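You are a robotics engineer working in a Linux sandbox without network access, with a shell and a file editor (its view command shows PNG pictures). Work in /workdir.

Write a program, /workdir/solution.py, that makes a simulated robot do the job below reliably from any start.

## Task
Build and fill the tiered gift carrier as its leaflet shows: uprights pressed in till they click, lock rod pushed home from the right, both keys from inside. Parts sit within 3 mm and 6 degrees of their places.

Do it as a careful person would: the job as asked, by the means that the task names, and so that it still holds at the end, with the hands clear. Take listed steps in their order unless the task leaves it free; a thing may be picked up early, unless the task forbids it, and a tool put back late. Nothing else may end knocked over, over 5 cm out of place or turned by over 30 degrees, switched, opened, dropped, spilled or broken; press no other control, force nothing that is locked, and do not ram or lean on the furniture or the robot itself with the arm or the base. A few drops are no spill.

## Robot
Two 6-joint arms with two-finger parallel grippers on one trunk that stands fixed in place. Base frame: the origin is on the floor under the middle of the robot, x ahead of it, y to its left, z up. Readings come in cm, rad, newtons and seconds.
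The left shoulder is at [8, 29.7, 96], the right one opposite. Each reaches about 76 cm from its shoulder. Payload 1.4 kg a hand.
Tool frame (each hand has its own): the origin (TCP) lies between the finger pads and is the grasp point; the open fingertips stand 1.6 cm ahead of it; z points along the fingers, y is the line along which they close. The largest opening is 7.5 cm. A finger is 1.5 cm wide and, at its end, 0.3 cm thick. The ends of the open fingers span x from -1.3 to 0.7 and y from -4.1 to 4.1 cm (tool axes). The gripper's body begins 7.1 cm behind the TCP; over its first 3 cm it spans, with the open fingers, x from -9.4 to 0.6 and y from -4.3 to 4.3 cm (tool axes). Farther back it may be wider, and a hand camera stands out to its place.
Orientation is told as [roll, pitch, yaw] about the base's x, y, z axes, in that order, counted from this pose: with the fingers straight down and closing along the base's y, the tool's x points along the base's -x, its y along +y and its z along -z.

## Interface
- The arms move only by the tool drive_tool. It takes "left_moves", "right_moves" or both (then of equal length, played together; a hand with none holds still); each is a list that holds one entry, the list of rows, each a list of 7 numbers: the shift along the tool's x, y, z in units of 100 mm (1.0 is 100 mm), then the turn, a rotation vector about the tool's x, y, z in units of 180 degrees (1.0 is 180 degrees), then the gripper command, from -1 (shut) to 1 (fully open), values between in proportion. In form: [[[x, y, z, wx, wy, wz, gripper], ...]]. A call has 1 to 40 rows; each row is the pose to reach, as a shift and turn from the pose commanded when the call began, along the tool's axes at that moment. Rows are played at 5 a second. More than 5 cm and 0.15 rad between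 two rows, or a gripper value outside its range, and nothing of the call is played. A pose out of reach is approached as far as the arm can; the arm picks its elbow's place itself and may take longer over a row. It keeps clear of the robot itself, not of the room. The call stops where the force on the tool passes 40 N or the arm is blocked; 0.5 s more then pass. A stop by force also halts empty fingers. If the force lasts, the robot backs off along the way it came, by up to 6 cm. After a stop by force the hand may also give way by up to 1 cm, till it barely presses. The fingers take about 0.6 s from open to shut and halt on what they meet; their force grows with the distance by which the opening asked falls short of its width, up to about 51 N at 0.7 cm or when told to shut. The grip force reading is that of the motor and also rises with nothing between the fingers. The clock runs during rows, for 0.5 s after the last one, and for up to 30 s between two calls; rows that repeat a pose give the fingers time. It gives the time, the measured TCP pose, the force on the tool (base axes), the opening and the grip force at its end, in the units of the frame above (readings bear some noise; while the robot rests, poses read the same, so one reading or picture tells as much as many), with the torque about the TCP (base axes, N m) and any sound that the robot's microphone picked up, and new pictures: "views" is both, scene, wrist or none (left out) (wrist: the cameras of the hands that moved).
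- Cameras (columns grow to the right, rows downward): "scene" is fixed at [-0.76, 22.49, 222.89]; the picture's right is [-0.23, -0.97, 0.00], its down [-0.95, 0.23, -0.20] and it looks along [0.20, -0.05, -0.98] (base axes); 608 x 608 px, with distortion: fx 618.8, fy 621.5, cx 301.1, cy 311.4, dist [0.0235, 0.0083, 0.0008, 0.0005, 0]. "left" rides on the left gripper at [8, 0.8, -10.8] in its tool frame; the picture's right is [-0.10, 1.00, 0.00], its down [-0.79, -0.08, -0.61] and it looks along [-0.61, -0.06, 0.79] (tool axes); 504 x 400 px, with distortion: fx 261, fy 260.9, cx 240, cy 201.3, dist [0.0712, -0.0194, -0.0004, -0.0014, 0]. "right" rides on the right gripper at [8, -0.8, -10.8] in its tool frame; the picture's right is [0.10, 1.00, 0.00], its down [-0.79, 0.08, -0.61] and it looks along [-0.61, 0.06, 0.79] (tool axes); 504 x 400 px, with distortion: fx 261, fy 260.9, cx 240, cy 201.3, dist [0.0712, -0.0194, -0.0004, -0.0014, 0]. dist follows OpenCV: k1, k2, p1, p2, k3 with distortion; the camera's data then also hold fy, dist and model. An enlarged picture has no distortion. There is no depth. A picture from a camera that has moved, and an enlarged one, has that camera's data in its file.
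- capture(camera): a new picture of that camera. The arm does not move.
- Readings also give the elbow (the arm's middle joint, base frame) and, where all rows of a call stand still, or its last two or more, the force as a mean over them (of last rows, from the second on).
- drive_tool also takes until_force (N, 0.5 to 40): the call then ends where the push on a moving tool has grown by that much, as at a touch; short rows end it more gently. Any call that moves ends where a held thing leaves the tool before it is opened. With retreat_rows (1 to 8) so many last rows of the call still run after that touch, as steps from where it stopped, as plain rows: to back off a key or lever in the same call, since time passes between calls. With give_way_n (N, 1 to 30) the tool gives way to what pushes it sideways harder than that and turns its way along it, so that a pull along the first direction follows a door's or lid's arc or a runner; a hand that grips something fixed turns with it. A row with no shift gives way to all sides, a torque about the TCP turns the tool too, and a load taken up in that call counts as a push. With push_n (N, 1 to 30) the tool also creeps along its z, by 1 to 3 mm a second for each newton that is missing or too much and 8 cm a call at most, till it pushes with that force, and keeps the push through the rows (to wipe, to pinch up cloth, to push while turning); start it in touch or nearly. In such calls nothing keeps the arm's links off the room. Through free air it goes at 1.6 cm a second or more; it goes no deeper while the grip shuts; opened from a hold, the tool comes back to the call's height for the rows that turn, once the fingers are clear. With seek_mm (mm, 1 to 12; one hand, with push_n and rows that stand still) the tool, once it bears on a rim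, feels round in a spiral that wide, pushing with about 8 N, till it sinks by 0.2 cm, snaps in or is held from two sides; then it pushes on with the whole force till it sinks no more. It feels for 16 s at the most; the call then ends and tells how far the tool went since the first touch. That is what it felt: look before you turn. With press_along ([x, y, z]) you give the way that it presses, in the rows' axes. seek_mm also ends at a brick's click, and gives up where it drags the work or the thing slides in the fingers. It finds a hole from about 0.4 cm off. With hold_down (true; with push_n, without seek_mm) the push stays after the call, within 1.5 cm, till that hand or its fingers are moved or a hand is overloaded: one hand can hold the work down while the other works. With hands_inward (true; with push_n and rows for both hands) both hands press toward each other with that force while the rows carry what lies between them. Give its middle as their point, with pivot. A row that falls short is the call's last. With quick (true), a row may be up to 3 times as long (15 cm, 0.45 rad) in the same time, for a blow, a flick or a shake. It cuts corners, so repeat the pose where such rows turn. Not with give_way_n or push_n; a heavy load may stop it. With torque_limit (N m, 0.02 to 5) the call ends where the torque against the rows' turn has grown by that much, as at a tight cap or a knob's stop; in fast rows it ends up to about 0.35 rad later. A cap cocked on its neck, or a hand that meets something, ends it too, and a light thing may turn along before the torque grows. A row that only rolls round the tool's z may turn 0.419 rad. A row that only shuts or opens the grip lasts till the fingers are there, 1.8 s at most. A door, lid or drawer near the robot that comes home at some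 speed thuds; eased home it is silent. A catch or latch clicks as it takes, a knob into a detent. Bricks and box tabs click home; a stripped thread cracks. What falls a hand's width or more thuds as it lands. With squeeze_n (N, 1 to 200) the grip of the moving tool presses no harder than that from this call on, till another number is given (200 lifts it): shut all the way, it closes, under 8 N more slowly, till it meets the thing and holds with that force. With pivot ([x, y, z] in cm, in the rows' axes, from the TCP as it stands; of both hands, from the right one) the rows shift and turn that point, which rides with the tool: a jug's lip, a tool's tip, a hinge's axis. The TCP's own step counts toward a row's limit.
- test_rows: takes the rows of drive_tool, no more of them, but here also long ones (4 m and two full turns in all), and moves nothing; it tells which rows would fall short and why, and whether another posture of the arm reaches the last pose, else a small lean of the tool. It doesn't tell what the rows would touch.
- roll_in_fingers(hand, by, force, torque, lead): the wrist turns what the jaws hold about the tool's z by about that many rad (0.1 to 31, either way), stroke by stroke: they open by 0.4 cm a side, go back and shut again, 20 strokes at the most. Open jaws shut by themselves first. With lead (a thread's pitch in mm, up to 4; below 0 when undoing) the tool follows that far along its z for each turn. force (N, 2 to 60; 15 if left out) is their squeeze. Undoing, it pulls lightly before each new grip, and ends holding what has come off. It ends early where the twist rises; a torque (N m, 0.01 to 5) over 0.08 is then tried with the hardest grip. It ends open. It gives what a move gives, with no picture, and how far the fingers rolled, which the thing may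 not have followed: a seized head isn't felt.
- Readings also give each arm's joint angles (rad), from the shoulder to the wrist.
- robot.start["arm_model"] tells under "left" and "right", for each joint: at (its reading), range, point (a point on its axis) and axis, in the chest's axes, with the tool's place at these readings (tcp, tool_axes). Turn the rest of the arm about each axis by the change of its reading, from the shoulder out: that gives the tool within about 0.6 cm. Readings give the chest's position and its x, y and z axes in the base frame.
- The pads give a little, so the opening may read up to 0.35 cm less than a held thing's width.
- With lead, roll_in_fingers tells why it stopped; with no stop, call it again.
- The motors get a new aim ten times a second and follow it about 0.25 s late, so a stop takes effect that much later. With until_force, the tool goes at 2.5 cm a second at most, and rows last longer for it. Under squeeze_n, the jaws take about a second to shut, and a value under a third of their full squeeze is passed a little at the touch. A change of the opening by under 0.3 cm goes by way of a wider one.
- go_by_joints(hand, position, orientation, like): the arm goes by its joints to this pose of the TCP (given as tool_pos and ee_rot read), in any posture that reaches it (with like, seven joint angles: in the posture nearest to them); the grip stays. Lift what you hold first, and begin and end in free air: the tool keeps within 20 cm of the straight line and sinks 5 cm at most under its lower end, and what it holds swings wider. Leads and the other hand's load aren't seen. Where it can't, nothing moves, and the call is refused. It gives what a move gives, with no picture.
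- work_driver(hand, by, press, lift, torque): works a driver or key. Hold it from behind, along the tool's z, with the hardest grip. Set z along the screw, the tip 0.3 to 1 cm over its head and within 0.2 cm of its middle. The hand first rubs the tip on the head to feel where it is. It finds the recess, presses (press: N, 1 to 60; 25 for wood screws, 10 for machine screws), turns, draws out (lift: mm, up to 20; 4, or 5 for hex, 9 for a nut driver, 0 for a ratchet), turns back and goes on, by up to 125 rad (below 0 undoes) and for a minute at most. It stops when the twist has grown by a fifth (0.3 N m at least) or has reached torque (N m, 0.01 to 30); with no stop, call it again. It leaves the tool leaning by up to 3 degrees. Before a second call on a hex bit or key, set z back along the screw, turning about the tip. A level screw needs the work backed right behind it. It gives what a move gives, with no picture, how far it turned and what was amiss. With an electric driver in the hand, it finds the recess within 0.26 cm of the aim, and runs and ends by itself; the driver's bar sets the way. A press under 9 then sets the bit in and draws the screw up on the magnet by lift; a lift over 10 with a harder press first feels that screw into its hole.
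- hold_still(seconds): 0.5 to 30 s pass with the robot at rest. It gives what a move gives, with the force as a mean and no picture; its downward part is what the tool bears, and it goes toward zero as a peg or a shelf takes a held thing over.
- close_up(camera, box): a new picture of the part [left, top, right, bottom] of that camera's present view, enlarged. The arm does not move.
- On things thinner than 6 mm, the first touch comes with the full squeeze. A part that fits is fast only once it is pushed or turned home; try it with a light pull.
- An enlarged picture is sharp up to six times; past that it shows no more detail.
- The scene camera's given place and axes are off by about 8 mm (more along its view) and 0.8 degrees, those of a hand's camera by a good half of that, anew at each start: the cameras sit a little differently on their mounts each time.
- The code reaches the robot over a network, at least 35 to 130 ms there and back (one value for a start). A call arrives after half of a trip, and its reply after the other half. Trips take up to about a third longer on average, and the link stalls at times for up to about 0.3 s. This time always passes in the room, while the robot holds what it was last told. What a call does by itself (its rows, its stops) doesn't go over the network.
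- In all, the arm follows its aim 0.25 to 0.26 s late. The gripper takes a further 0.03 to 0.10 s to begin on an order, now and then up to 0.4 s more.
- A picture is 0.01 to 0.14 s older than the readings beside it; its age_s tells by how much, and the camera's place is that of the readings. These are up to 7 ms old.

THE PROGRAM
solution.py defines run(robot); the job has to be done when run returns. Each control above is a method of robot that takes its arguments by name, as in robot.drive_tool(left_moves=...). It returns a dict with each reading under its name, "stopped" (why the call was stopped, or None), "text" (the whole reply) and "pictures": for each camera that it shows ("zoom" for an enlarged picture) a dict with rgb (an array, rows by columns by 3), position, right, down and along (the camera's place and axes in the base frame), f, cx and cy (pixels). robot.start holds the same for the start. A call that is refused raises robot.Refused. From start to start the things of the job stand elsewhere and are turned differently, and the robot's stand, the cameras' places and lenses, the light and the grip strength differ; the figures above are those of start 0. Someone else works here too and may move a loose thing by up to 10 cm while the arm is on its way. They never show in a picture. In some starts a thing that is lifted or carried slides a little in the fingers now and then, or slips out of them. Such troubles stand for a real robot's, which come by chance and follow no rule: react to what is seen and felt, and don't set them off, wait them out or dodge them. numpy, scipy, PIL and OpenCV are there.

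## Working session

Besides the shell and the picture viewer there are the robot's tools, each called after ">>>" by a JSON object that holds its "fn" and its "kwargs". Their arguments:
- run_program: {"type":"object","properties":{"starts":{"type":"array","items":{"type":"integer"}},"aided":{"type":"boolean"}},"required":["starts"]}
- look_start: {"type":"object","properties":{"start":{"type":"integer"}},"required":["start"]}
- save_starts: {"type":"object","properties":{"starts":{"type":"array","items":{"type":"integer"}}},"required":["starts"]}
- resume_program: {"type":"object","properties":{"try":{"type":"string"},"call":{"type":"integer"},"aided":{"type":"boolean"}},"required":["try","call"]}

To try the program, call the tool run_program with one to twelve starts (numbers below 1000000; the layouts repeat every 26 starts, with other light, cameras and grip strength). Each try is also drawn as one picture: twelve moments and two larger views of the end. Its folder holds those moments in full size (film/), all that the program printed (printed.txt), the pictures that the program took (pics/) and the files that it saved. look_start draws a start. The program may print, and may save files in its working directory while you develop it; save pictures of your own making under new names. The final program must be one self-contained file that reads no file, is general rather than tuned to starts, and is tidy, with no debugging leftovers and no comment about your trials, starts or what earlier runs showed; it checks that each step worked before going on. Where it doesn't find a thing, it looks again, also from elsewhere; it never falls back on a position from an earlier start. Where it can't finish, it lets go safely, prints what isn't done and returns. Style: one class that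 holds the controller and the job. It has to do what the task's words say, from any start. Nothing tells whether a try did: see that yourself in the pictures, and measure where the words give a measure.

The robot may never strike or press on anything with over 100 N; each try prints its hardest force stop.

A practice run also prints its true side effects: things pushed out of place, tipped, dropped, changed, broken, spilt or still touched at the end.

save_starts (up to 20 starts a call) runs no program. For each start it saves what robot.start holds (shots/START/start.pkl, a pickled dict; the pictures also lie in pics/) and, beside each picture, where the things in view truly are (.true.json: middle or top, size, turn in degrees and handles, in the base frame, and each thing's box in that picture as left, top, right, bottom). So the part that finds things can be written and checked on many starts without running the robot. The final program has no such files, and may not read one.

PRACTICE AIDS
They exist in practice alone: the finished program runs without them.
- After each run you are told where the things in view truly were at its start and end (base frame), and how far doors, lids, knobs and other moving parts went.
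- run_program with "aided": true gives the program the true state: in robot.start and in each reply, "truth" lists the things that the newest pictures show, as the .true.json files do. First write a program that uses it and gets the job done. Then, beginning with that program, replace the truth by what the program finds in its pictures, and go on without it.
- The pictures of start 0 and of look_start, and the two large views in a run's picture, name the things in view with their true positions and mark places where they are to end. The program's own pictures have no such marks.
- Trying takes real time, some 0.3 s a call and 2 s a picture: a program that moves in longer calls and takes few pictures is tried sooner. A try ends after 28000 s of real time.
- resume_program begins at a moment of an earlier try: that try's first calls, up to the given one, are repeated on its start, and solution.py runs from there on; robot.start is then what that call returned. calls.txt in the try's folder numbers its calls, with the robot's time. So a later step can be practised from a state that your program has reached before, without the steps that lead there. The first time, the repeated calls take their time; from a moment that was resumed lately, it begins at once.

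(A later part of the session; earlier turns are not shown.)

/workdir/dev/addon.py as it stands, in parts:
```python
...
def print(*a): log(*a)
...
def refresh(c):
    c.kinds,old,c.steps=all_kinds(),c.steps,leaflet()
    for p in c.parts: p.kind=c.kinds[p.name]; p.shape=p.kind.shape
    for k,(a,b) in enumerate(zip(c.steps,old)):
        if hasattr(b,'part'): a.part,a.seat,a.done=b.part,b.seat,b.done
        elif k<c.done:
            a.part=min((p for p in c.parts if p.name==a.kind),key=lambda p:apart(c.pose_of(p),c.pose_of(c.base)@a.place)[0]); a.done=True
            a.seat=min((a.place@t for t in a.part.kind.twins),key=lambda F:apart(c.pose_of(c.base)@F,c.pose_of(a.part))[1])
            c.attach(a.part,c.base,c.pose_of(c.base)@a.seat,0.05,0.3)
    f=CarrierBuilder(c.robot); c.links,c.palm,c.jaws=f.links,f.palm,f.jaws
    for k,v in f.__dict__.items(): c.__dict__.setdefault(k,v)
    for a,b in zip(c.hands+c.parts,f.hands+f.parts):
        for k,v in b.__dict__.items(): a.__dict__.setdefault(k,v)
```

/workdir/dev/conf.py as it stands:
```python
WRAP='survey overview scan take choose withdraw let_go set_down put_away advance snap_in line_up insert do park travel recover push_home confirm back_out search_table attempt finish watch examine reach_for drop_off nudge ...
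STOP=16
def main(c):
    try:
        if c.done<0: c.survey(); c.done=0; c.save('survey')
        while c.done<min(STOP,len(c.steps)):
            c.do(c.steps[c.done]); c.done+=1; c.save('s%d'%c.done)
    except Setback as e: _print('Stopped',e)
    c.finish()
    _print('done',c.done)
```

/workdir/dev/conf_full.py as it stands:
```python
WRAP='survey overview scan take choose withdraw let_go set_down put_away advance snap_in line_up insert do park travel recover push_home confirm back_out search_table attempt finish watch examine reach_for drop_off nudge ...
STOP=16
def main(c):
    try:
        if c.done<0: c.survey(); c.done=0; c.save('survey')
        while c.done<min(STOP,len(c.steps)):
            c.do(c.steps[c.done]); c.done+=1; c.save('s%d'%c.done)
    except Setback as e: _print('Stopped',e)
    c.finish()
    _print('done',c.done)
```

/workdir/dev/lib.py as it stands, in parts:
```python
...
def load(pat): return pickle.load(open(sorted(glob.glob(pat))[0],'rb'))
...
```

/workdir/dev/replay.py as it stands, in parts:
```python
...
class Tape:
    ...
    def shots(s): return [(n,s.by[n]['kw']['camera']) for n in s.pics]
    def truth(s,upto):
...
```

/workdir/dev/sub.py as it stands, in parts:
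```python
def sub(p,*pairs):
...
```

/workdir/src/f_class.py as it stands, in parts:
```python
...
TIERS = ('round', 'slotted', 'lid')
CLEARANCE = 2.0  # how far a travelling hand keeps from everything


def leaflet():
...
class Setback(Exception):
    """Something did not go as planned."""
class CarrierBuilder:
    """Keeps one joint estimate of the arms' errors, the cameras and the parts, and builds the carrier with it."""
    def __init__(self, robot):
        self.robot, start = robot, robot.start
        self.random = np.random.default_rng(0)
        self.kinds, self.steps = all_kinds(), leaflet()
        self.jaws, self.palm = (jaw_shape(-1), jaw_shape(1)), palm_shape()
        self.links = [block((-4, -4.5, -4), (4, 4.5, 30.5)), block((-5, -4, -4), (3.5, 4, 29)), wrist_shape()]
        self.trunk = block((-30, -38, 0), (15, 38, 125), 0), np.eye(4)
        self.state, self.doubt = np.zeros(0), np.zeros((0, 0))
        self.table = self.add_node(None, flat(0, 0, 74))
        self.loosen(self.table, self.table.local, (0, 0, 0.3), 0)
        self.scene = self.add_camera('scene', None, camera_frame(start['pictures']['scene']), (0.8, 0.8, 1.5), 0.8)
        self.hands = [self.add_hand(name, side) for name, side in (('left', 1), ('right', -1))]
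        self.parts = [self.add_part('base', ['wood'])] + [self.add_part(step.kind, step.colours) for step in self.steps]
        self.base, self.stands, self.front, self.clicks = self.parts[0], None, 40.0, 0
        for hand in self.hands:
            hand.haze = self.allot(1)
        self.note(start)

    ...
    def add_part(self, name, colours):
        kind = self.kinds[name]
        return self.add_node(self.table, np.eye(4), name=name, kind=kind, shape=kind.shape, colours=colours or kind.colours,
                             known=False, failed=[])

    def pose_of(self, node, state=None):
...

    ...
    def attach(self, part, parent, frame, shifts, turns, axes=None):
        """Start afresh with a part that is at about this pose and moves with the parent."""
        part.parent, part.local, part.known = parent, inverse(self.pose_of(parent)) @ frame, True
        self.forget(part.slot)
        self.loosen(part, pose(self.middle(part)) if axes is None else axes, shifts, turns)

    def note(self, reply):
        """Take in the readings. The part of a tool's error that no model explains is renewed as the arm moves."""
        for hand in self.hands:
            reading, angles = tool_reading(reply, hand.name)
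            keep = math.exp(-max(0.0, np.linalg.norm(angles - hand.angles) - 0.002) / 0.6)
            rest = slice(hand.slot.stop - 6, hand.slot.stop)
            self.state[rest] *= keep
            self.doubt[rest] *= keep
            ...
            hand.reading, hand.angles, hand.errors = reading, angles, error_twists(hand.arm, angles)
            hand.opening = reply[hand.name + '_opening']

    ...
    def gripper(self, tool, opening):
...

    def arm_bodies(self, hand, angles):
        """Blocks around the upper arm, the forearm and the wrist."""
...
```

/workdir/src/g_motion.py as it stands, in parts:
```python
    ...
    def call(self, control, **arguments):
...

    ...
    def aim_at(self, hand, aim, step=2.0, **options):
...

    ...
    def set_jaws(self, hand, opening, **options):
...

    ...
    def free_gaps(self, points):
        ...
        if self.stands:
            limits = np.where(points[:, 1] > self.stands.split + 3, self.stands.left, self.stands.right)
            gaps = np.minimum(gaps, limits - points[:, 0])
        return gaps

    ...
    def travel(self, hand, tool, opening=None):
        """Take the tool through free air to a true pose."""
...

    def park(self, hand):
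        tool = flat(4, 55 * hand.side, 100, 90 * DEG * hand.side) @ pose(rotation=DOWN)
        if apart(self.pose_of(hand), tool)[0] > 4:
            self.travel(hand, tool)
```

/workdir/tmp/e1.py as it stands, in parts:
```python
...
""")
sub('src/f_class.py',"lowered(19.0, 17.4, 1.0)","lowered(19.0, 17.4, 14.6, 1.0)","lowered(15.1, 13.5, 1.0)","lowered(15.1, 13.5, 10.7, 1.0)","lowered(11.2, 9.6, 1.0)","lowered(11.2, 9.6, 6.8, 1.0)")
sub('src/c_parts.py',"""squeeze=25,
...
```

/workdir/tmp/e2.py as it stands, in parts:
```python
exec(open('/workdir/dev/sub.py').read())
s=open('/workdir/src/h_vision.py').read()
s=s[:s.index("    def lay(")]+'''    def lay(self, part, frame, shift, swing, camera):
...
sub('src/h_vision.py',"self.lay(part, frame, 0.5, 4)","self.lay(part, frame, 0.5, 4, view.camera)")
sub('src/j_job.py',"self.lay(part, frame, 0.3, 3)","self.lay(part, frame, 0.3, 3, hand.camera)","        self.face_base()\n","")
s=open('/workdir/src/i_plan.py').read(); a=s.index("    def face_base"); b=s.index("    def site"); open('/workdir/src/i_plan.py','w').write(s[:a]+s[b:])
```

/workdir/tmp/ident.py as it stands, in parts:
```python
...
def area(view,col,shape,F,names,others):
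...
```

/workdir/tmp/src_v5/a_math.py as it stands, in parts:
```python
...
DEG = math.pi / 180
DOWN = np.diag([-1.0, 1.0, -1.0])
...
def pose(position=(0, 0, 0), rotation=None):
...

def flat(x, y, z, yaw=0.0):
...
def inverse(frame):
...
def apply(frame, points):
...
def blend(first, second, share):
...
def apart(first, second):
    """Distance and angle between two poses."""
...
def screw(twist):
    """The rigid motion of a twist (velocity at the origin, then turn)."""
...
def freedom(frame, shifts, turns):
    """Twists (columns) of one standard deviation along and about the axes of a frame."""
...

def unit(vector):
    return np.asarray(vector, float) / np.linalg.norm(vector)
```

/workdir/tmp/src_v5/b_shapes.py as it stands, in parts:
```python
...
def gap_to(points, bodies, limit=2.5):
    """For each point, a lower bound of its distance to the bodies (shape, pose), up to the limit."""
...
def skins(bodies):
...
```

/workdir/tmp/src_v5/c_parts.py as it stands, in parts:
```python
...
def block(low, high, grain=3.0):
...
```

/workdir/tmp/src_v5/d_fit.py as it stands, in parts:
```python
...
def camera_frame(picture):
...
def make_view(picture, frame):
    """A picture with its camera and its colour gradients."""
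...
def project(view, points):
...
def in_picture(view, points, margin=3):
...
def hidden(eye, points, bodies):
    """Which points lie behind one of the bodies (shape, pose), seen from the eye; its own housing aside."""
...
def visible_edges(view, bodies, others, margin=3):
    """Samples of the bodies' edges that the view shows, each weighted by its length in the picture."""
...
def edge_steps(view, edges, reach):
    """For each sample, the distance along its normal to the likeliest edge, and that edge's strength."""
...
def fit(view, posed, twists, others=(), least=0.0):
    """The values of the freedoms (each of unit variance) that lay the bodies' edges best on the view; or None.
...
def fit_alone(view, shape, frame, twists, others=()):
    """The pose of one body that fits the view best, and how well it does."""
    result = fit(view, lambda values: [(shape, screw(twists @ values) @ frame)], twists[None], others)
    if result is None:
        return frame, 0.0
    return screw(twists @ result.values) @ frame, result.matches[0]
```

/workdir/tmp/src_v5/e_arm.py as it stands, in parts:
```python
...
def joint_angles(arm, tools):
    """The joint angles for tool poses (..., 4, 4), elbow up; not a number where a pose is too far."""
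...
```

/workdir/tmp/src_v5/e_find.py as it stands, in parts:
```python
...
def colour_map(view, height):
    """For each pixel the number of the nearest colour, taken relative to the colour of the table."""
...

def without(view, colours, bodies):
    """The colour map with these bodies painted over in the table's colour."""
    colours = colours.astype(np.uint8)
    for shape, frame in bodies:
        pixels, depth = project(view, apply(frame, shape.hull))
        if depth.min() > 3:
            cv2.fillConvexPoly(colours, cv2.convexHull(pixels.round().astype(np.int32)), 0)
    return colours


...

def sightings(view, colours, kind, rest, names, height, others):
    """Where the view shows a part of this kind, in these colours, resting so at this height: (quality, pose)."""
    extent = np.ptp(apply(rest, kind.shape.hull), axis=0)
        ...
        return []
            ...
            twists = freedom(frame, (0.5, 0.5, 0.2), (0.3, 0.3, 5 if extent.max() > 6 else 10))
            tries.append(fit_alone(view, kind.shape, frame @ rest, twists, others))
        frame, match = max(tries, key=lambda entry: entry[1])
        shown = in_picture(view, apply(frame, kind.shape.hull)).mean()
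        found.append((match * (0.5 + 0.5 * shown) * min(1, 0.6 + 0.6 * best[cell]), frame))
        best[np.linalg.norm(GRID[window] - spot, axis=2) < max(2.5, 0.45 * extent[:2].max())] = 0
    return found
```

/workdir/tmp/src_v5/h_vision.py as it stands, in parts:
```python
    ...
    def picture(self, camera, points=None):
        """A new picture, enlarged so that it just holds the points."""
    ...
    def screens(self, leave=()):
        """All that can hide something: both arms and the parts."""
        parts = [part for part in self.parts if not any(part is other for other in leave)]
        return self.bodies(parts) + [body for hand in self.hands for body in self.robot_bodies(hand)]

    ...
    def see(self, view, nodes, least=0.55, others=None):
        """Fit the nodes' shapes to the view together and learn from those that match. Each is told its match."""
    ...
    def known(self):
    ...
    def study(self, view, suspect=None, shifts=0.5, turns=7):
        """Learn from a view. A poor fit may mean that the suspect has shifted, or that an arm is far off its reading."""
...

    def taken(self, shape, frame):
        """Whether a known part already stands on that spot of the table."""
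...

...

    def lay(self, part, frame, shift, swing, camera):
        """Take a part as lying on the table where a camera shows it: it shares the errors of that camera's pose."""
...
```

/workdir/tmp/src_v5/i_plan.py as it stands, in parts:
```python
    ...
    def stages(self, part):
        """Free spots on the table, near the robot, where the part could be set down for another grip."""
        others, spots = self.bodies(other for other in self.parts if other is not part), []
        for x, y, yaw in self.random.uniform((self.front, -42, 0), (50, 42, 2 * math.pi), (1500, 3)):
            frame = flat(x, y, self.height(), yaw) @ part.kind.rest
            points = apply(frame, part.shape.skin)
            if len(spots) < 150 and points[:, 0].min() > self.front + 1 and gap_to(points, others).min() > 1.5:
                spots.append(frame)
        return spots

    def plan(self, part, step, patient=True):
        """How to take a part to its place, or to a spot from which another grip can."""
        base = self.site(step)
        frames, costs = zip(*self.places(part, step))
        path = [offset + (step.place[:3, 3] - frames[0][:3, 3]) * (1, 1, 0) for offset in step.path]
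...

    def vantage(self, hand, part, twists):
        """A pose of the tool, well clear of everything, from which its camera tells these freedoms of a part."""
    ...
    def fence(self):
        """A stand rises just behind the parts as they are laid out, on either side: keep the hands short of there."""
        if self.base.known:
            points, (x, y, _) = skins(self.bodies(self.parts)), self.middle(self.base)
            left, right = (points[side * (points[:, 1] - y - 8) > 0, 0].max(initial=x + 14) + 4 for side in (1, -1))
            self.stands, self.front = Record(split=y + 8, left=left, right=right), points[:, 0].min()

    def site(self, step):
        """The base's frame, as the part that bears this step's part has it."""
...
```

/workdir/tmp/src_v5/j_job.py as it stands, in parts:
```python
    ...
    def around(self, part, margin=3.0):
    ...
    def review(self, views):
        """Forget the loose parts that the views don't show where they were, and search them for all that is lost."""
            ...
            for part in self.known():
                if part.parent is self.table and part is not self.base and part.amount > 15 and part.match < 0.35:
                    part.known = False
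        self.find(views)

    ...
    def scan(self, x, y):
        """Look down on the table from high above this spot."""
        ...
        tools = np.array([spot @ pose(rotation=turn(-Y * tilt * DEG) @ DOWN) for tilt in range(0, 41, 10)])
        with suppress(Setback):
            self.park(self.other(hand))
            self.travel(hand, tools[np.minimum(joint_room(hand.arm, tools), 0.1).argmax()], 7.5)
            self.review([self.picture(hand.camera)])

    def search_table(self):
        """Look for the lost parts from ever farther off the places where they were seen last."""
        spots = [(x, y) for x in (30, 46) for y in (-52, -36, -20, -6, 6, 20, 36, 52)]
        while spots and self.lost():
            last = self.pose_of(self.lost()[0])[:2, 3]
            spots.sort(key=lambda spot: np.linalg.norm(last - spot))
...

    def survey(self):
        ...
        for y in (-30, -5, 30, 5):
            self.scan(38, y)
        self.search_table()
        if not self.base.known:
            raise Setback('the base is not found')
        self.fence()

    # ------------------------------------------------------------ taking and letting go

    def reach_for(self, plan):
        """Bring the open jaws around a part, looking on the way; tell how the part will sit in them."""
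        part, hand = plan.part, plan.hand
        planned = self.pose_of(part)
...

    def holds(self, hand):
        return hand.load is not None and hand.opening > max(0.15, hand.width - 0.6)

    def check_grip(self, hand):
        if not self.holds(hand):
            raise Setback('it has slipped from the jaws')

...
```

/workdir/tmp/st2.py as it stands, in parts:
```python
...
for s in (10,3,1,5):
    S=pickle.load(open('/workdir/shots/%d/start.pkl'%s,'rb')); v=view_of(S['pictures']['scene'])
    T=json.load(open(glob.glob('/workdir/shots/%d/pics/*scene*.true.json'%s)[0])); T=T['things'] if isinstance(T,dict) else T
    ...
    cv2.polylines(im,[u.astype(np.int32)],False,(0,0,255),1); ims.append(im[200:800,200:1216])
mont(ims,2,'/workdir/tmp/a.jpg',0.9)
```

```bash
cd /workdir && cp -r src tmp/src_v6 && python3 - <<'E'
exec(open('dev/sub.py').read())
sub('src/e_find.py',
'''def sightings(view, colours, kind, rest, names, height, others):
    """Where the view shows a part of this kind, in these colours, resting so at this height: (quality, pose)."""''',
'''def credit(view, wanted, shape, frame, others):
    """How well (0 to 1) the view bears out a body: by its edges in all directions, and by the wanted colour."""
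    edges = visible_edges(view, [(shape, frame)], others)
    if len(edges.owner) < 8:
        return 0.0
    steps, trust = edge_steps(view, edges, 1.5)
    support, amount = edges.weight * trust * (np.abs(steps) < 1.5), edges.weight.sum()
    match = support.sum() / max(amount, 5)
    due, found = ((edges.normals * weights[:, None]).T @ edges.normals for weights in (edges.weight, support))
    weakest = np.linalg.eigvals(np.linalg.solve(due + np.eye(2), found + match * np.eye(2))).real.min()
    outside = np.ones(wanted.shape, np.uint8)
    for piece in shape.pieces:
        paint(outside, view, apply(frame, piece))
    away = cv2.distanceTransform(outside, cv2.DIST_L2, 3) * project(view, apply(frame, shape.middle))[1] / view.f
    filled, spilt = (wanted[area].sum() / max(area.sum(), 1) for area in (away == 0, (away > 0.25) & (away < 1)))
    shown = in_picture(view, apply(frame, shape.hull)).mean()
    return (match + weakest) / 2 * (0.7 + 0.3 * shown) * min(1, 0.5 + filled) * (1 - spilt) * min(1, 0.6 + amount / 60)


def sightings(view, colours, kind, rest, names, height, others):
    """Where the view shows a part of this kind, in these colours, resting so at this height: (credit, pose)."""''',
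'''def without(view, colours, bodies):
    """The colour map with these bodies painted over in the table's colour."""
    colours = colours.astype(np.uint8)
    for shape, frame in bodies:
        pixels, depth = project(view, apply(frame, shape.hull))
        if depth.min() > 3:
            cv2.fillConvexPoly(colours, cv2.convexHull(pixels.round().astype(np.int32)), 0)
    return colours
''',
'''def paint(image, view, points):
    """Clear the image where the view shows the hull of the points."""
    pixels, depth = project(view, points)
    if depth.min() > 3:
        cv2.fillConvexPoly(image, cv2.convexHull(pixels.round().astype(np.int32)), 0)


def without(view, colours, bodies):
    """The colour map with these bodies painted over in the table's colour."""
    colours = colours.astype(np.uint8)
    for shape, frame in bodies:
        paint(colours, view, apply(frame, shape.hull))
    return colours
''',
'''            tries.append(fit_alone(view, kind.shape, frame @ rest, twists, others))
        frame, match = max(tries, key=lambda entry: entry[1])
        shown = in_picture(view, apply(frame, kind.shape.hull)).mean()
        found.append((match * (0.5 + 0.5 * shown) * min(1, 0.6 + 0.6 * best[cell]), frame))
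''',
'''            frame = fit_alone(view, kind.shape, frame @ rest, twists, others)
            tries.append((credit(view, wanted, kind.shape, frame, others), frame))
        found.append(max(tries, key=lambda entry: entry[0]))
''')
sub('src/d_fit.py',
'''    """The pose of one body that fits the view best, and how well it does."""
    result = fit(view, lambda values: [(shape, screw(twists @ values) @ frame)], twists[None], others)
    if result is None:
        return frame, 0.0
    return screw(twists @ result.values) @ frame, result.matches[0]
''',
'''    """The pose of one body that fits the view best."""
    result = fit(view, lambda values: [(shape, screw(twists @ values) @ frame)], twists[None], others)
    return screw(twists @ result.values) @ frame if result else frame
''')
s=open('src/h_vision.py').read(); a=s.index('    def taken('); b=s.index('    def lay(')
s=s[:a]+'''    def standing_at(self, point):
        """The known parts that take up this spot of the table."""
        spot = np.array([[*point[:2], self.height() + 0.6]])
        return [part for part in self.known()
                if gap_to(spot, [(block(part.shape.hull.min(0), part.shape.hull.max(0), 0), self.pose_of(part))])[0] < 0.4]

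    def admit(self, view, candidates, doubtful, frame, worth):
        """Take a sighting for one of the candidates, which are all alike; it ousts doubtful parts of less credit."""
        middle = apply(frame, candidates[0].shape.middle)
        rivals = self.standing_at(middle)
        for rival in rivals:
            if among(rival, candidates) and np.linalg.norm(self.middle(rival) - middle) < 2.5:
                rival.credit = max(rival.credit, worth)
        part = min(candidates, key=lambda part: part.known * (part.credit - 0.5 * among(part, rivals)))
        ousted = rivals + [part] * part.known
        if all(among(other, doubtful) and other.credit < worth - 0.03 for other in ousted):
            for other in ousted:
                other.known = False
            self.lay(part, frame, 0.5, 4, view.camera)
            self.see(view, [part], 0.5)
            part.known, part.credit = part.match > 0.5, worth

    def find(self, views):
        """Search the views for the parts that aren't known for sure, the large ones first."""
        for names in (('base', 'round', 'slotted', 'lid', 'bar', 'upright'), ('rod', 'finger', 'tin'), ('key',)):
            doubtful = [part for part in self.parts if part.name in names and not (part.known and part.credit > SURE)]
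            sorts, found = {}, []
            for part in doubtful:
                sorts.setdefault((part.name, *part.colours), []).append(part)
            for view in views if sorts else ():
                view.frame, screens = self.pose_of(view.camera), self.screens(doubtful)
                settled = self.bodies(part for part in self.parts if not among(part, doubtful))
                colours = without(view, colour_map(view, self.height()), settled)
                for alike in sorts.values():
                    kind, wanted = alike[0].kind, alike[0].colours
                    found += [(worth, alike, view, inverse(view.frame) @ frame) for worth, frame in
                              sightings(view, colours, kind, kind.rest, wanted, self.height(), screens) if worth > 0.6]
            for worth, alike, view, local in sorted(found, key=lambda entry: -entry[0]):
                self.admit(view, alike, doubtful, self.pose_of(view.camera) @ local, worth)

'''+s[b:]
open('src/h_vision.py','w').write(s)
sub('src/h_vision.py','''        parts = [part for part in self.parts if not any(part is other for other in leave)]''','''        parts = [part for part in self.parts if not among(part, leave)]''')
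sub('src/a_math.py','''def unit(vector):''','''def among(thing, others):
    return any(thing is other for other in others)


def unit(vector):''')
sub('src/f_class.py','''keeps from everything
''','''keeps from everything
SURE = 0.87  # the credit from which on a part is not taken for anything else
''',
"known=False, failed=[])","known=False, credit=0.0, failed=[])",
"part.parent, part.local, part.known = parent, inverse(self.pose_of(parent)) @ frame, True","part.parent, part.local, part.known, part.credit = parent, inverse(self.pose_of(parent)) @ frame, True, 1.0",
"self.base, self.stands, self.front, self.clicks = self.parts[0], None, 40.0, 0","self.base, self.stands, self.area, self.clicks = self.parts[0], None, None, 0",
'''            hand.opening = reply[hand.name + '_opening']''','''            hand.opening, hand.squeeze = reply[hand.name + '_opening'], reply[hand.name + '_grasp_force']''')
sub('src/g_motion.py','''    def park(self, hand):
        tool = flat(4, 55 * hand.side, 100, 90 * DEG * hand.side) @ pose(rotation=DOWN)
        if''','''    def park(self, hand):
        """Swing an arm out to the side, and as far back as it takes to leave the scene camera its view."""
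        work = np.array(list(product(range(28, 60, 4), range(-32, 33, 4), (75, 88))), float)

        def cost(tool):
            bodies = self.gripper(tool, 5.0) + self.arm_bodies(hand, joint_angles(hand.arm, tool))
            return hidden(np.array(self.robot.start['pictures']['scene']['position']), work, bodies).mean() - tool[0, 3] / 300

        tool = min((flat(*hand.arm.points[0, :2], height, heading * DEG * hand.side) @ pose(X * reach, DOWN)
                    for heading, reach, height in ((90, 25, 100), (115, 25, 100), (130, 32, 96))), key=cost)
        if''')
sub('src/i_plan.py','''        for x, y, yaw in self.random.uniform((self.front, -42, 0), (50, 42, 2 * math.pi), (1500, 3)):
            frame = flat(x, y, self.height(), yaw) @ part.kind.rest
            points = apply(frame, part.shape.skin)
            if len(spots) < 150 and points[:, 0].min() > self.front + 1 and gap_to(points, others).min() > 1.5:
                spots.append(frame)
''','''        for x, y, yaw in self.random.uniform((20, -42, 0), (50, 42, 2 * math.pi), (4000, 3)):
            frame = flat(x, y, self.height(), yaw) @ part.kind.rest
            points = apply(frame, part.shape.skin)
            beyond = (points[:, :2] @ self.area[:, :2].T + self.area[:, 2]).max(1)
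            if len(spots) < 150 and beyond.max() < 2 and beyond.mean() < -1.5 and gap_to(points, others).min() > 1.5:
                spots.append(frame)
''',
'''        """A stand rises just behind the parts as they are laid out, on either side: keep the hands short of there."""
        if self.base.known:
            points, (x, y, _) = skins(self.bodies(self.parts)), self.middle(self.base)
            left, right = (points[side * (points[:, 1] - y - 8) > 0, 0].max(initial=x + 14) + 4 for side in (1, -1))
            self.stands, self.front = Record(split=y + 8, left=left, right=right), points[:, 0].min()
''','''        """The parts as they are laid out tell where there is table; a stand rises just behind them, on either side."""
        if self.base.known:
            laid_out = [self.base] + [part for part in self.parts if part.credit > 0.75 and part.name != 'key']
            points, (x, y, _) = skins(self.bodies(laid_out)), self.middle(self.base)
            left, right = (points[side * (points[:, 1] - y - 8) > 0, 0].max(initial=x + 14) + 4 for side in (1, -1))
            self.stands, self.area = Record(split=y + 8, left=left, right=right), ConvexHull(points[:, :2]).equations
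''')
E
grep -n "front" src/*.py | head; grep -n "fit_alone" src/*.py dev/*.py | head
```

```text
src/f_class.py:28:    for depth, y in (('back', 1), ('front', -1)):
src/g_motion.py:99:        """Ways (lists of postures) from start to goal: by raised postures, by poses backed off the ends, and around the front."""
src/d_fit.py:200:def fit_alone(view, shape, frame, twists, others=()):
src/e_find.py:100:            frame = fit_alone(view, kind.shape, frame @ rest, twists, others)
```

```bash
cd /workdir && python3 - <<'E'
exec(open('dev/sub.py').read())
sub('src/j_job.py',
'''                if part.parent is self.table and part is not self.base and part.amount > 15 and part.match < 0.35:
                    part.known = False
''','''                if part.parent is self.table and part is not self.base and part.amount > 15 and part.match < 0.75:
                    part.known, part.credit = part.match > 0.35, min(part.credit, 0.72)
''',
'''    def search_table(self):
        """Look for the lost parts from ever farther off the places where they were seen last."""
''','''    def inspect(self, part):
        """Take a close look at a loose part."""
        hand = self.hands[int(self.middle(part)[1] < 0)]
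        with suppress(Setback):
            self.park(self.other(hand))
            self.travel(hand, self.vantage(hand, part, freedom(pose(self.middle(part)), 0.1, 1)), 7.5)
            self.review([self.picture(hand.camera, self.around(part, 7))])

    def search_table(self):
        """Look for the lost parts from ever farther off the places where they were seen last."""
''',
'''            self.scan(38, y)
        self.search_table()
        if not self.base.known:
            raise Setback('the base is not found')
        self.fence()
''','''            self.scan(38, y)
        self.fence()
        for part in sorted(self.parts, key=lambda part: -self.middle(part)[1]):
            if part.known and part.credit < SURE:
                self.inspect(part)
        self.search_table()
        if not self.base.known:
            raise Setback('the base is not found')
        self.base.credit = 1.0
        self.fence()
''',
'''    def holds(self, hand):
        return hand.load is not None and hand.opening > max(0.15, hand.width - 0.6)
''','''    def holds(self, hand):
        """Whether the load is still there. Slack jaws are given the time to shut."""
        if hand.load and hand.squeeze < 3:
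            self.note(self.call('hold_still', seconds=1.5))
        return hand.load is not None and hand.opening > max(0.15, hand.width - 0.6)
''',
'''            with suppress(Setback):
                if apart(hand.aim, hand.reading)[0] > 1.1:
                    self.aim_at(hand, blend(hand.aim, hand.reading, 0.7))
                if hand.load and not self.holds(hand):
                    hand.load.known, hand.load = False, None
                    self.set_jaws(hand, hand.width + 0.7)
                if self.path_gaps''','''            with suppress(Setback):
                if apart(hand.aim, hand.reading)[0] > 1.1:
                    self.aim_at(hand, blend(hand.aim, hand.reading, 0.7))
            with suppress(Setback):
                if hand.load and not self.holds(hand):
                    self.attach(hand.load, self.table, self.pose_of(hand.load), 1, 5)
                    hand.load.known, hand.load = False, None
                    self.set_jaws(hand, hand.width + 0.7)
            with suppress(Setback):
                if self.path_gaps''')
E
./l2 029_start63 0 9999 | grep -n -i -B6 -A14 "left the\|slipped" | cut -c1-210 | head -70
```

```text
(no output)
```

```bash
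cd /workdir && grep -n -i -B5 -A12 "left the\|slipped" runs/029_start63/log.txt | cut -c1-230 | head -50
```

```text
139-  75  150.6  187       SETBACK it has shifted in the jaws
140-  75  150.6  187     SETBACK it has shifted in the jaws
141-right upright: it has shifted in the jaws
142-  75  150.6  187   >recover
143-  75  150.6  187     >withdraw right
144:  76  151.8  188       mv r 5 cmd [-0.10 -2.98 2.67] got [0.03 -0.02 0.05] lead [0.00 0.00 0.00] F [-0.6 -1.1  0.3] op 0.00/0.00  stopped in row 1 (right hand): the held thing left the tool; the commanded pose is now the measu
145:  76  151.8  188       SETBACK stopped in row 1 (right hand): the held thing left the tool; the commanded pose is now the measured one
146-  76  151.8  188     >overview
147-  76  151.8  188       >park left
148-  77  151.8  189       see scene f990 0.5s base:0.92/458(0.0) upright:0.50/44(0.0) upright:0.85/67(0.0) round:0.95/477(0.0) tin:0.92/78(0.1) tin:0.59/16(0.2) slotted:0.98/478(0.0) finger:0.86/55(0.1) finger:0.95/76(0.0) lid:0.
149-  77  151.8  190       see scene f990 0.5s base:0.92/458(0.0) upright:0.50/44(0.0) upright:0.85/67(0.0) round:0.95/477(0.0) tin:0.92/78(0.1) tin:0.59/16(0.2) slotted:0.98/478(0.0) finger:0.86/55(0.1) finger:0.95/76(0.0) lid:0.
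150-  78  151.8  192       see scene f990 0.4s base:0.92/458(0.0) upright:0.54/44(0.0) upright:0.84/67(0.0) round:0.95/477(0.0) tin:0.92/78(0.0) tin:0.64/16(0.2) slotted:0.98/478(0.0) finger:0.87/55(0.0) finger:0.94/76(0.0) lid:0.
151-  78  151.8  192       see scene f990 0.4s base:0.92/458(0.0) upright:0.54/44(0.0) upright:0.84/67(0.0) round:0.95/477(0.0) tin:0.92/78(0.0) tin:0.64/16(0.2) slotted:0.98/478(0.0) finger:0.87/55(0.0) finger:0.94/76(0.0) lid:0.
152-  81  151.8  196       see scene f1133 0.3s base:0.94/350(0.0) slotted:0.97/548(0.0) finger:0.92/85(0.1) finger:0.95/87(0.0) finger:0.95/78(0.0) rod:1.00/106(0.0) bar:0.97/24(0.0) key:0.96/34(0.0) key:0.93/40(0.1)
153-  81  151.8  197       see scene f1092 0.4s base:0.92/506(0.0) upright:0.45/48(0.0) upright:0.90/74(0.0) round:0.95/523(0.0) tin:0.89/85(0.0) tin:0.89/95(0.0) slotted:0.98/445(0.0) finger:0.63/4(0.0) lid:0.99/426(0.0) rod:1.00
154-  81  151.8  197       see scene f1092 0.4s base:0.92/506(0.0) upright:0.45/48(0.0) upright:0.90/74(0.0) round:0.95/523(0.0) tin:0.89/85(0.0) tin:0.89/95(0.0) slotted:0.98/445(0.0) finger:0.63/4(0.0) lid:0.99/426(0.0) rod:1.00
155-  81  151.8  198       see scene f1055 0.2s base:0.83/7(0.0) upright:0.44/7(0.0) round:0.95/474(0.0) tin:0.91/96(0.1) tin:0.98/94(0.1) tin:0.93/83(0.1) tin:0.88/92(0.1) lid:0.99/411(0.0) bar:0.97/92(0.0)
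156-  81  151.8  198     >put_away right
157-  81  151.8  198       SETBACK no hand gets there
--
429- 229  378.1  427       mv l 1 cmd [0.00 0.00 0.00] got [0.16 0.14 0.06] lead [0.02 -0.08 -0.10] F [-0.3 -0.1 -0.1] op 4.07/0.00 squeeze_n  
430- 230  379.5  428       mv l 4 cmd [0.00 -0.00 3.01] got [-0.19 -0.14 2.26] lead [0.21 0.05 0.65] F [ 0.6  0.7 -1.1] op 4.07/0.00   
431- 231  379.5  428       see left f366 0.1s tin:0.93/123(1.3)
432- 231  379.5  428     >insert tin back right tin
433- 231  379.5  428       >travel left [40.35 -8.03 85.24]
434: 232  385.2  432         mv l 30 cmd [-7.55 -52.59 4.99] got [-0.54 -43.45 13.97] lead [0.00 0.00 0.00] F [-0.8 -0.4 -0.4] op 1.27/0.00  heard: thud | stopped in row 20 (left hand): the held thing left the tool; the commanded 
435: 232  385.2  432         SETBACK stopped in row 20 (left hand): the held thing left the tool; the commanded pose is now the measured one
436: 232  385.2  432       SETBACK stopped in row 20 (left hand): the held thing left the tool; the commanded pose is now the measured one
437: 232  385.2  432     SETBACK stopped in row 20 (left hand): the held thing left the tool; the commanded pose is now the measured one
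438:back right tin: stopped in row 20 (left hand): the held thing left the tool; the commanded pose is now the measured one
439- 232  385.2  432   >recover
440- 233  386.6  432     mv l 1 cmd [0.00 0.00 0.00] got [0.01 0.02 0.00] lead [-0.01 -0.02 0.00] F [ 0.1  0.7 -0.5] op 4.85/4.88   
441- 233  386.6  432     >overview
442- 233  386.6  432       >park left
443- 233  386.6  432         >travel left [4.00 55.00 100.00]
444- 236  399.1  438           mv l 51 cmd [-44.08 55.67 6.14] got [-44.11 55.75 6.09] lead [0.02 -0.10 0.05] F [-0.1 -0.6 -0.4] op 4.85/4.88   
445- 236  399.1  438       >park right
446- 237  399.1  439       see scene f990 0.3s base:0.95/236(0.0) upright:0.87/70(0.0) upright:0.91/67(0.0) round:0.98/422(0.0) tin:0.86/73(0.8) tin:0.94/78(0.0) tin:0.74/17(0.1) slotted:0.96/478(0.0) finger:0.85/55(0.0) finger:0.
447- 238  399.1  441       see scene f990 0.8s base:0.94/236(0.0) upright:0.87/70(0.0) upright:0.92/67(0.0) round:0.98/422(0.0) tin:0.89/73(0.2) tin:0.94/78(0.0) tin:0.75/17(0.0) slotted:0.97/478(0.0) finger:0.86/55(0.0) finger:0.
448- 241  399.1  446       see scene f1138 1.4s base:0.86/167(0.0) upright:0.89/81(0.0) round:0.98/405(0.0) tin:0.98/47(0.1) slotted:0.97/549(0.0) finger:0.93/86(0.0) finger:0.88/88(0.0) finger:0.96/78(0.0) rod:1.00/107(0.0) bar:0
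449- 241  399.1  447       see scene f1092 0.8s base:0.89/258(0.0) upright:0.89/77(0.0) upright:0.91/74(0.0) round:0.98/464(0.0) tin:0.90/80(0.0) tin:0.95/85(0.0) tin:0.91/95(0.0) slotted:0.97/445(0.0) finger:0.55/4(0.0) lid:0.99/
450- 241  399.1  447       see scene f1055 0.4s base:0.98/7(0.0) tin:0.94/83(0.0) tin:0.89/92(0.0) lid:0.99/411(0.0) bar:0.50/93(0.0)
```

```bash
cd /workdir && python3 - <<'E'
exec(open('dev/sub.py').read())
sub('src/g_motion.py','''            limits = np.where(points[:, 1] > self.stands.split + 3, self.stands.left, self.stands.right)
            gaps = np.minimum(gaps, limits - points[:, 0])
''','''            limits = np.where(points[:, 1] > self.stands.split + 3, self.stands.left, self.stands.right)
            gaps = np.minimum(gaps, np.maximum(limits, self.stands.least) - points[:, 0])
''')
sub('src/i_plan.py','''            self.stands, self.area = Record(split=y + 8, left=left, right=right), ConvexHull(points[:, :2]).equations
''','''            self.stands = Record(split=y + 8, left=left, right=right, least=0.0)
            self.area = ConvexHull(points[:, :2]).equations
''','''        base = self.site(step)
        frames, costs''','''        base, self.stands.least = self.site(step), skins(self.bodies([part]))[:, 0].max() + 1
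        frames, costs''')
E
cat tmp/plans.py | head -30; cat dev/full.py; sed -i "s/nudge'.split()/nudge inspect'.split()/" dev/conf.py dev/conf_full.py
```

```text
# planner costs for all steps on survey checkpoints
exec(open('/workdir/dev/full.py').read()); import sys
for run in sys.argv[1:]:
    c=ck('/workdir/runs/%s/ck_*survey.pkl'%run); f=CarrierBuilder(c.robot); c.trunk=f.trunk; out=[]; t=time.time(); c.fence()
    for h,g in zip(c.hands,f.hands): h.arm=g.arm
    for st in c.steps:
        try: p=c.choose(st,True)
        except Setback as e: out.append('NONE'); p=None; part=[q for q in c.known() if q.name==st.kind and not any(o.part is q for o in c.steps)][0]
        if p: part=p.part; out.append('%s%.1f%s%s'%(p.hand.name[0],p.cost,'S'*p.staged,'(%d)'%round(-math.degrees(math.asin(p.grip.tool[2,0]))) if st.kind in('finger','tin') else '/%.1f'%p.grip.width if st.kind in ('key','rod') else ''))
        st.part,st.seat,st.done=part,st.place,True; c.attach(part,c.base,c.pose_of(c.base)@st.place,0.03,0.2)
    print(run[4:],' '.join(out),'%.0fs'%(time.time()-t),flush=True)
exec(open('/workdir/dev/lib.py').read())
exec(compile(''.join(open(f).read() for f in sorted(glob.glob('/workdir/src/[f-z]_*.py'))),'class','exec'))
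import json
def ck(pat):
    class U(pickle.Unpickler):
        def find_class(s,m,n): return globals().get(n) or super().find_class(m,n)
    d=U(open(sorted(glob.glob(pat))[-1],'rb')).load(); c=CarrierBuilder.__new__(CarrierBuilder); c.__dict__=d['d']; c.robot=Record(start=d['start'])
    c.kinds,old,c.steps=all_kinds(),c.steps,leaflet()
    for a,b in zip(c.steps,old):
        if hasattr(b,'part'): a.part,a.seat,a.done=b.part,b.seat,b.done
    for p in c.parts: p.kind=c.kinds[p.name]; p.shape=p.kind.shape
    f=CarrierBuilder(c.robot); c.links,c.palm,c.jaws=f.links,f.palm,f.jaws
    return c
def shot(c,run,n):
    "the view of call n of a run, with the readings of then"
    R=raw(run); e=[e for e in R if e['n']==n and e['name']=='close_up'][0]; c.note([x['r'] for x in R if x['n']<n and x['name']=='drive_tool'][-1])
    k=[x['n'] for x in R if x['name']=='close_up'].index(n); d=glob.glob('/workdir/runs/%s*'%run)[0]
    f=sorted(glob.glob(d+'/pics/*zoom.json'),key=lambda f:int(os.path.basename(f).split('_')[0]))[-len([x for x in R if x['name']=='close_up']):][k]
    p=json.load(open(f)); p['rgb']=cv2.imread(f[:-4]+'png')[...,::-1]; cam=c.scene if e['kw']['camera']=='scene' else [h.camera for h in c.hands if h.name==e['kw']['camera']][0]
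    v=make_view(p,c.pose_of(cam)); v.camera=cam; return v
def wire(view,bodies,im=None,col=(0,255,255)):
    if im is None: im=(255*(view.rgb[...,::-1]/255.)**0.7).astype(np.uint8).copy()
    for shape,F in bodies:
        for piece in shape.pieces:
            u,dp=project(view,apply(F,piece))
            if dp.min()>2: cv2.polylines(im,[cv2.convexHull(u.round().astype(np.int32))],True,col,1,cv2.LINE_AA)
    return im
```

```bash
cd /workdir && python3 - <<'E'
s=open('dev/full.py').read()
s=s.replace("    return c\ndef shot","""    for k,v in f.__dict__.items(): c.__dict__.setdefault(k,v)
    for a,b in zip(c.hands+c.parts,f.hands+f.parts):
        for k,v in b.__dict__.items(): a.__dict__.setdefault(k,1.0 if k=='credit' else v)
    if c.area is None: c.fence()
    return c
def shot""")
open('dev/full.py','w').write(s)
E
cat > tmp/surv.py <<'E'
# offline: the survey's pictures through review
exec(open('/workdir/dev/replay.py').read()); import sys
for run in sys.argv[1:]:
    t=Tape(run); c=CarrierBuilder(t); n1=int(os.path.basename(sorted(glob.glob(t.d+'/ck_*'))[0]).split('_')[1]); T=t.truth(n1); t0=time.time()
    S=[x for x in t.shots() if 2<x[0]<n1]
    c.review([t.view(c,n) for n,cam in S[:3]])
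    k0=len(c.known())
    for n,cam in S[3:7]: c.review([t.view(c,n)])
    L=[(k,apply(F,c.kinds[k].shape.middle)) for k,F in filter(None,map(from_truth,T))]; out=[]
    for p in c.parts:
        d=min([np.linalg.norm((c.middle(p)-l)[:2]) for k,l in L if k==p.name]+[99])
        if not p.known: out.append(p.name+':LOST')
        elif p.credit<SURE or d>3: out.append('%s:%.2f%s'%(p.name[:3],p.credit,'(%.0f)'%d if d>3 else ''))
    c.fence()
    print(run,k0,' '.join(out),'| spots',[len(c.stages(p)) for p in (c.parts[1],c.parts[3],c.parts[-3])],'%.0fs'%(time.time()-t0),flush=True)
E
(python3 tmp/surv.py 029_start56 029_start54 029_start27 029_start57 029_start60 029_start61 029_start63 029_start64 > tmp/o1.txt 2>&1 &) ; python3 tmp/surv.py 025_start11 025_start8 028_start29 028_start36 028_start5 027_start7 027_start10 027_start12 > tmp/o2.txt 2>&1; sleep 20; cat tmp/o1.txt tmp/o2.txt
```

```text
Traceback (most recent call last):
  File "/workdir/tmp/surv.py", line 6, in <module>
    c.review([t.view(c,n) for n,cam in S[:3]])
    ~~~~~~~~^^^^^^^^^^^^^^^^^^^^^^^^^^^^^^^^^^
  File "class", line 738, in review
  File "class", line 548, in find
  File "class", line 524, in admit
TypeError: can't multiply sequence by non-int of type 'numpy.bool'
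Traceback (most recent call last):
  File "/workdir/tmp/surv.py", line 6, in <module>
    c.review([t.view(c,n) for n,cam in S[:3]])
    ~~~~~~~~^^^^^^^^^^^^^^^^^^^^^^^^^^^^^^^^^^
  File "class", line 738, in review
  File "class", line 548, in find
  File "class", line 524, in admit
TypeError: can't multiply sequence by non-int of type 'numpy.bool'
```

```bash
cd /workdir && python3 - <<'E'
exec(open('dev/sub.py').read())
sub('src/h_vision.py','ousted = rivals + [part] * part.known','ousted = rivals + [part] if part.known else rivals')
E
(python3 tmp/surv.py 029_start56 029_start54 029_start27 029_start57 029_start60 029_start61 029_start63 029_start64 > tmp/o1.txt 2>&1 &) ; python3 tmp/surv.py 025_start11 025_start8 028_start29 028_start36 028_start5 027_start7 027_start10 027_start12 > tmp/o2.txt 2>&1; sleep 20; cat tmp/o1.txt tmp/o2.txt
```

```text
029_start56 4 upright:LOST upright:LOST tin:LOST tin:LOST fin:0.84 finger:LOST fin:0.86 key:LOST | spots [3, 4, 3] 46s
029_start54 15 upr:0.93(26) tin:0.97(3) fin:0.75 fin:0.79 key:LOST key:LOST | spots [18, 1, 6] 58s
029_start27 17 upr:0.90(22) upr:0.86 fin:0.83 | spots [4, 6, 0] 55s
029_start57 17 upr:0.87(22) fin:0.85 fin:0.81 | spots [15, 6, 0] 56s
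029_start60 16 upr:0.96(24) | spots [12, 12, 0] 58s
029_start61 17 upr:0.96(27) tin:0.86 fin:0.80 fin:0.83 | spots [13, 4, 0] 59s
029_start63 17 upr:0.86 upr:0.66(27) tin:0.80 | spots [19, 7, 3] 53s
029_start64 17 upr:0.94(26) | spots [5, 12, 0] 54s
025_start11 17 upr:0.96(27) | spots [25, 6, 6] 50s
025_start8 16 upr:0.93(24) | spots [11, 11, 0] 54s
028_start29 17 upr:0.72 upr:0.87(20) tin:0.72 | spots [1, 20, 0] 54s
028_start36 17 upr:0.72 upr:0.91(25) round:LOST fin:0.82 lid:0.85 bar:0.72 | spots [150, 28, 88] 59s
028_start5 17 upr:0.99(22) | spots [44, 6, 0] 55s
027_start7 16 upr:0.96(27) fin:0.84 | spots [22, 20, 0] 61s
027_start10 17 upr:0.72(25) round:LOST fin:0.72 rod:0.72 | spots [150, 25, 85] 57s
027_start12 17 upr:0.93(25) tin:0.72 fin:0.72 | spots [9, 8, 0] 52s
```

```bash
cd /workdir && cat > tmp/tab.py <<'E'
exec(open('/workdir/dev/full.py').read()); import sys
ims=[]
G=np.stack(np.meshgrid(np.arange(85,-75,-0.5),np.arange(90,5,-0.5))[::-1],-1)
for k in map(int,sys.argv[1:]):
    st=pickle.load(open('/workdir/shots/%d/start.pkl'%k,'rb')); p=st['pictures']['scene']; v=make_view(p,camera_frame(p))
    px=project(v,np.dstack([G,np.full(G.shape[:2],74.)]))[0].astype(np.float32); im=cv2.remap(v.rgb[...,::-1].copy(),px,None,cv2.INTER_LINEAR)
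    for x in (20,40,60): cv2.line(im,(0,int((90-x)*2)),(8,int((90-x)*2)),(0,255,255))
    for y in (-60,-40,0,40,60): cv2.line(im,(int((85-y)*2),160),(int((85-y)*2),170),(0,255,255))
    cv2.putText(im,str(k),(10,14),0,0.5,(0,255,255),1); ims.append(im)
cv2.imwrite('/workdir/tmp/a.jpg',np.vstack([np.hstack(ims[i:i+4]) for i in range(0,len(ims),4)]))
E
ls shots | tr '\n' ' '; python3 tmp/tab.py 52 53 54 55 82 57 58 59 60 61 88 115 90 78 80 84
```

```text
0 1 10 104 105 106 107 108 109 11 110 111 112 113 114 115 116 12 130 131 132 133 134 135 136 137 2 3 4 5 52 53 55 58 59 6 62 7 78 79 8 80 81 82 83 84 85 86 87 88 89 9 90 Traceback (most recent call last):
  File "/workdir/tmp/tab.py", line 5, in <module>
    st=pickle.load(open('/workdir/shots/%d/start.pkl'%k,'rb')); p=st['pictures']['scene']; v=make_view(p,camera_frame(p))
                   ~~~~^^^^^^^^^^^^^^^^^^^^^^^^^^^^^^^^^^^^^^
FileNotFoundError: [Errno 2] No such file or directory: '/workdir/shots/54/start.pkl'
```

```bash
cd /workdir && python3 tmp/tab.py 0 1 2 3 4 5 6 7 8 9 10 11 12 80 84 106
```

```text
(no output)
```

View /workdir/tmp/a.jpg

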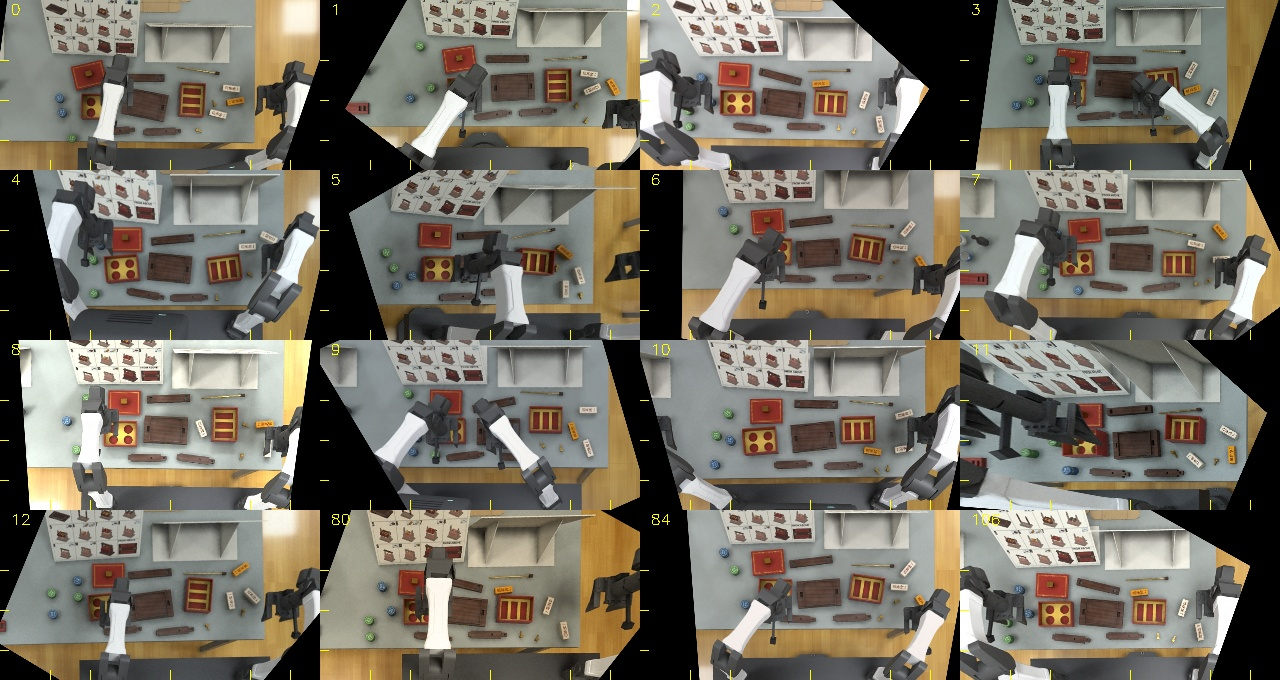

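```bash
cd /workdir && python3 - <<'E'
exec(open('dev/sub.py').read())
sub('src/i_plan.py','''        for x, y, yaw in self.random.uniform((20, -42, 0), (50, 42, 2 * math.pi), (4000, 3)):
            frame = flat(x, y, self.height(), yaw) @ part.kind.rest
            points = apply(frame, part.shape.skin)
            beyond = (points[:, :2] @ self.area[:, :2].T + self.area[:, 2]).max(1)
            if len(spots) < 150 and beyond.max() < 2 and beyond.mean() < -1.5 and gap_to(points, others).min() > 1.5:
                spots.append(frame)
''','''        low, high = self.area
        for x, y, yaw in self.random.uniform((low[0] + 2, low[1] + 2, 0), (50, high[1], 2 * math.pi), (5000, 3)):
            frame = flat(x, y, self.height(), yaw) @ part.kind.rest
            points = apply(frame, part.shape.skin)
            on_table = (points > low - 1).all() and (points < high + 3).all()
            if len(spots) < 150 and on_table and gap_to(points, others).min() > 1.5:
                spots.append(frame)
''','''            self.area = ConvexHull(points[:, :2]).equations
''','''            self.area = points.min(0), points.max(0)
''')
sub('src/i_plan.py','on_table = (points > low - 1).all() and (points < high + 3).all()','on_table = (points[:, :2] > low - 1).all() and (points[:, :2] < high + 3).all()','self.area = points.min(0), points.max(0)','self.area = points[:, :2].min(0), points[:, :2].max(0)')
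E
cat > tmp/surv2.py <<'E'
exec(open('/workdir/dev/replay.py').read()); import sys
run=sys.argv[1]
t=Tape(run); c=CarrierBuilder(t); n1=int(os.path.basename(sorted(glob.glob(t.d+'/ck_*'))[0]).split('_')[1]); T=t.truth(n1)
S=[x for x in t.shots() if 2<x[0]<n1]
def show(n): print(n,' '.join('%s%s:%.2f/%.2f/%d'%(p.name[:3],c.middle(p)[:2].round().astype(int),p.credit,p.match,p.amount) for p in c.known() if p.name in sys.argv[2].split(',')))
c.review([t.view(c,n) for n,cam in S[:3]]); show(0)
for n,cam in S[3:7]:
    v=t.view(c,n); c.study(v); show((n,cam)); c.review([v]); show(n)
print([(x['name'],np.round(x['centre'])) for x in T if 'tray' in x['name']])
E
python3 tmp/surv2.py 028_start36 round,slotted,lid & python3 tmp/surv2.py 027_start10 round,slotted,lid > tmp/o2.txt; wait; cat tmp/o2.txt
```

```text
0 rou[39 23]:0.92/0.96/505 slo[ 44 -24]:0.98/0.98/519 lid[54 20]:0.99/0.98/425
(13, 'right') rou[38 23]:0.92/0.00/0 slo[ 43 -24]:0.98/0.92/470 lid[53 20]:0.99/0.95/43
13 rou[38 23]:0.92/0.00/0 slo[ 43 -24]:0.98/0.92/470 lid[53 20]:0.99/0.95/43
(15, 'right') rou[38 23]:0.92/0.96/305 slo[ 43 -24]:0.98/0.98/271 lid[53 20]:0.99/0.91/192
15 rou[38 23]:0.92/0.97/306 slo[ 43 -24]:0.98/0.98/271 lid[53 20]:0.99/0.92/189
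(21, 'left') rou[38 23]:0.92/0.71/479 slo[ 43 -24]:0.98/0.00/0 lid[53 20]:0.99/0.73/264
21 rou[38 23]:0.72/0.72/479 slo[ 43 -24]:0.98/0.00/0 lid[54 20]:0.99/0.77/269
(23, 'left') rou[39 23]:0.72/0.40/220 slo[ 43 -24]:0.98/0.86/349 lid[54 20]:0.99/0.64/374
23 slo[ 43 -25]:0.98/0.88/350 lid[54 20]:0.72/0.65/373
[('round-welled tray', array([38., 23., 76.])), ('slotted tray', array([ 43., -24.,  76.]))]
0 rou[38 24]:0.98/0.98/515 slo[ 44 -23]:0.98/0.98/538 lid[54 21]:0.99/0.99/417
(12, 'right') rou[37 24]:0.98/0.00/0 slo[ 42 -23]:0.98/0.91/483 lid[53 21]:0.99/0.68/28
12 rou[37 24]:0.98/0.00/0 slo[ 42 -23]:0.98/0.92/481 lid[53 21]:0.72/0.68/28
(14, 'right') rou[37 24]:0.98/0.91/274 slo[ 42 -24]:0.98/0.97/328 lid[53 21]:0.72/0.82/184
14 rou[37 24]:0.98/0.91/275 slo[ 42 -24]:0.98/0.97/328 lid[53 21]:0.81/0.83/178
(20, 'left') rou[38 23]:0.98/0.76/418 slo[ 43 -24]:0.98/0.00/0 lid[53 20]:0.81/0.78/271
20 rou[38 23]:0.98/0.76/418 slo[ 43 -24]:0.98/0.00/0 lid[53 20]:0.91/0.78/273
(22, 'left') rou[39 23]:0.98/0.98/190 slo[ 43 -24]:0.98/0.91/360 lid[54 20]:0.91/0.94/395
22 rou[39 23]:0.98/0.98/190 slo[ 43 -25]:0.98/0.91/360 lid[54 20]:0.91/0.94/395
[('round-welled tray', array([38., 23., 76.])), ('slotted tray', array([ 43., -24.,  76.]))]
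```

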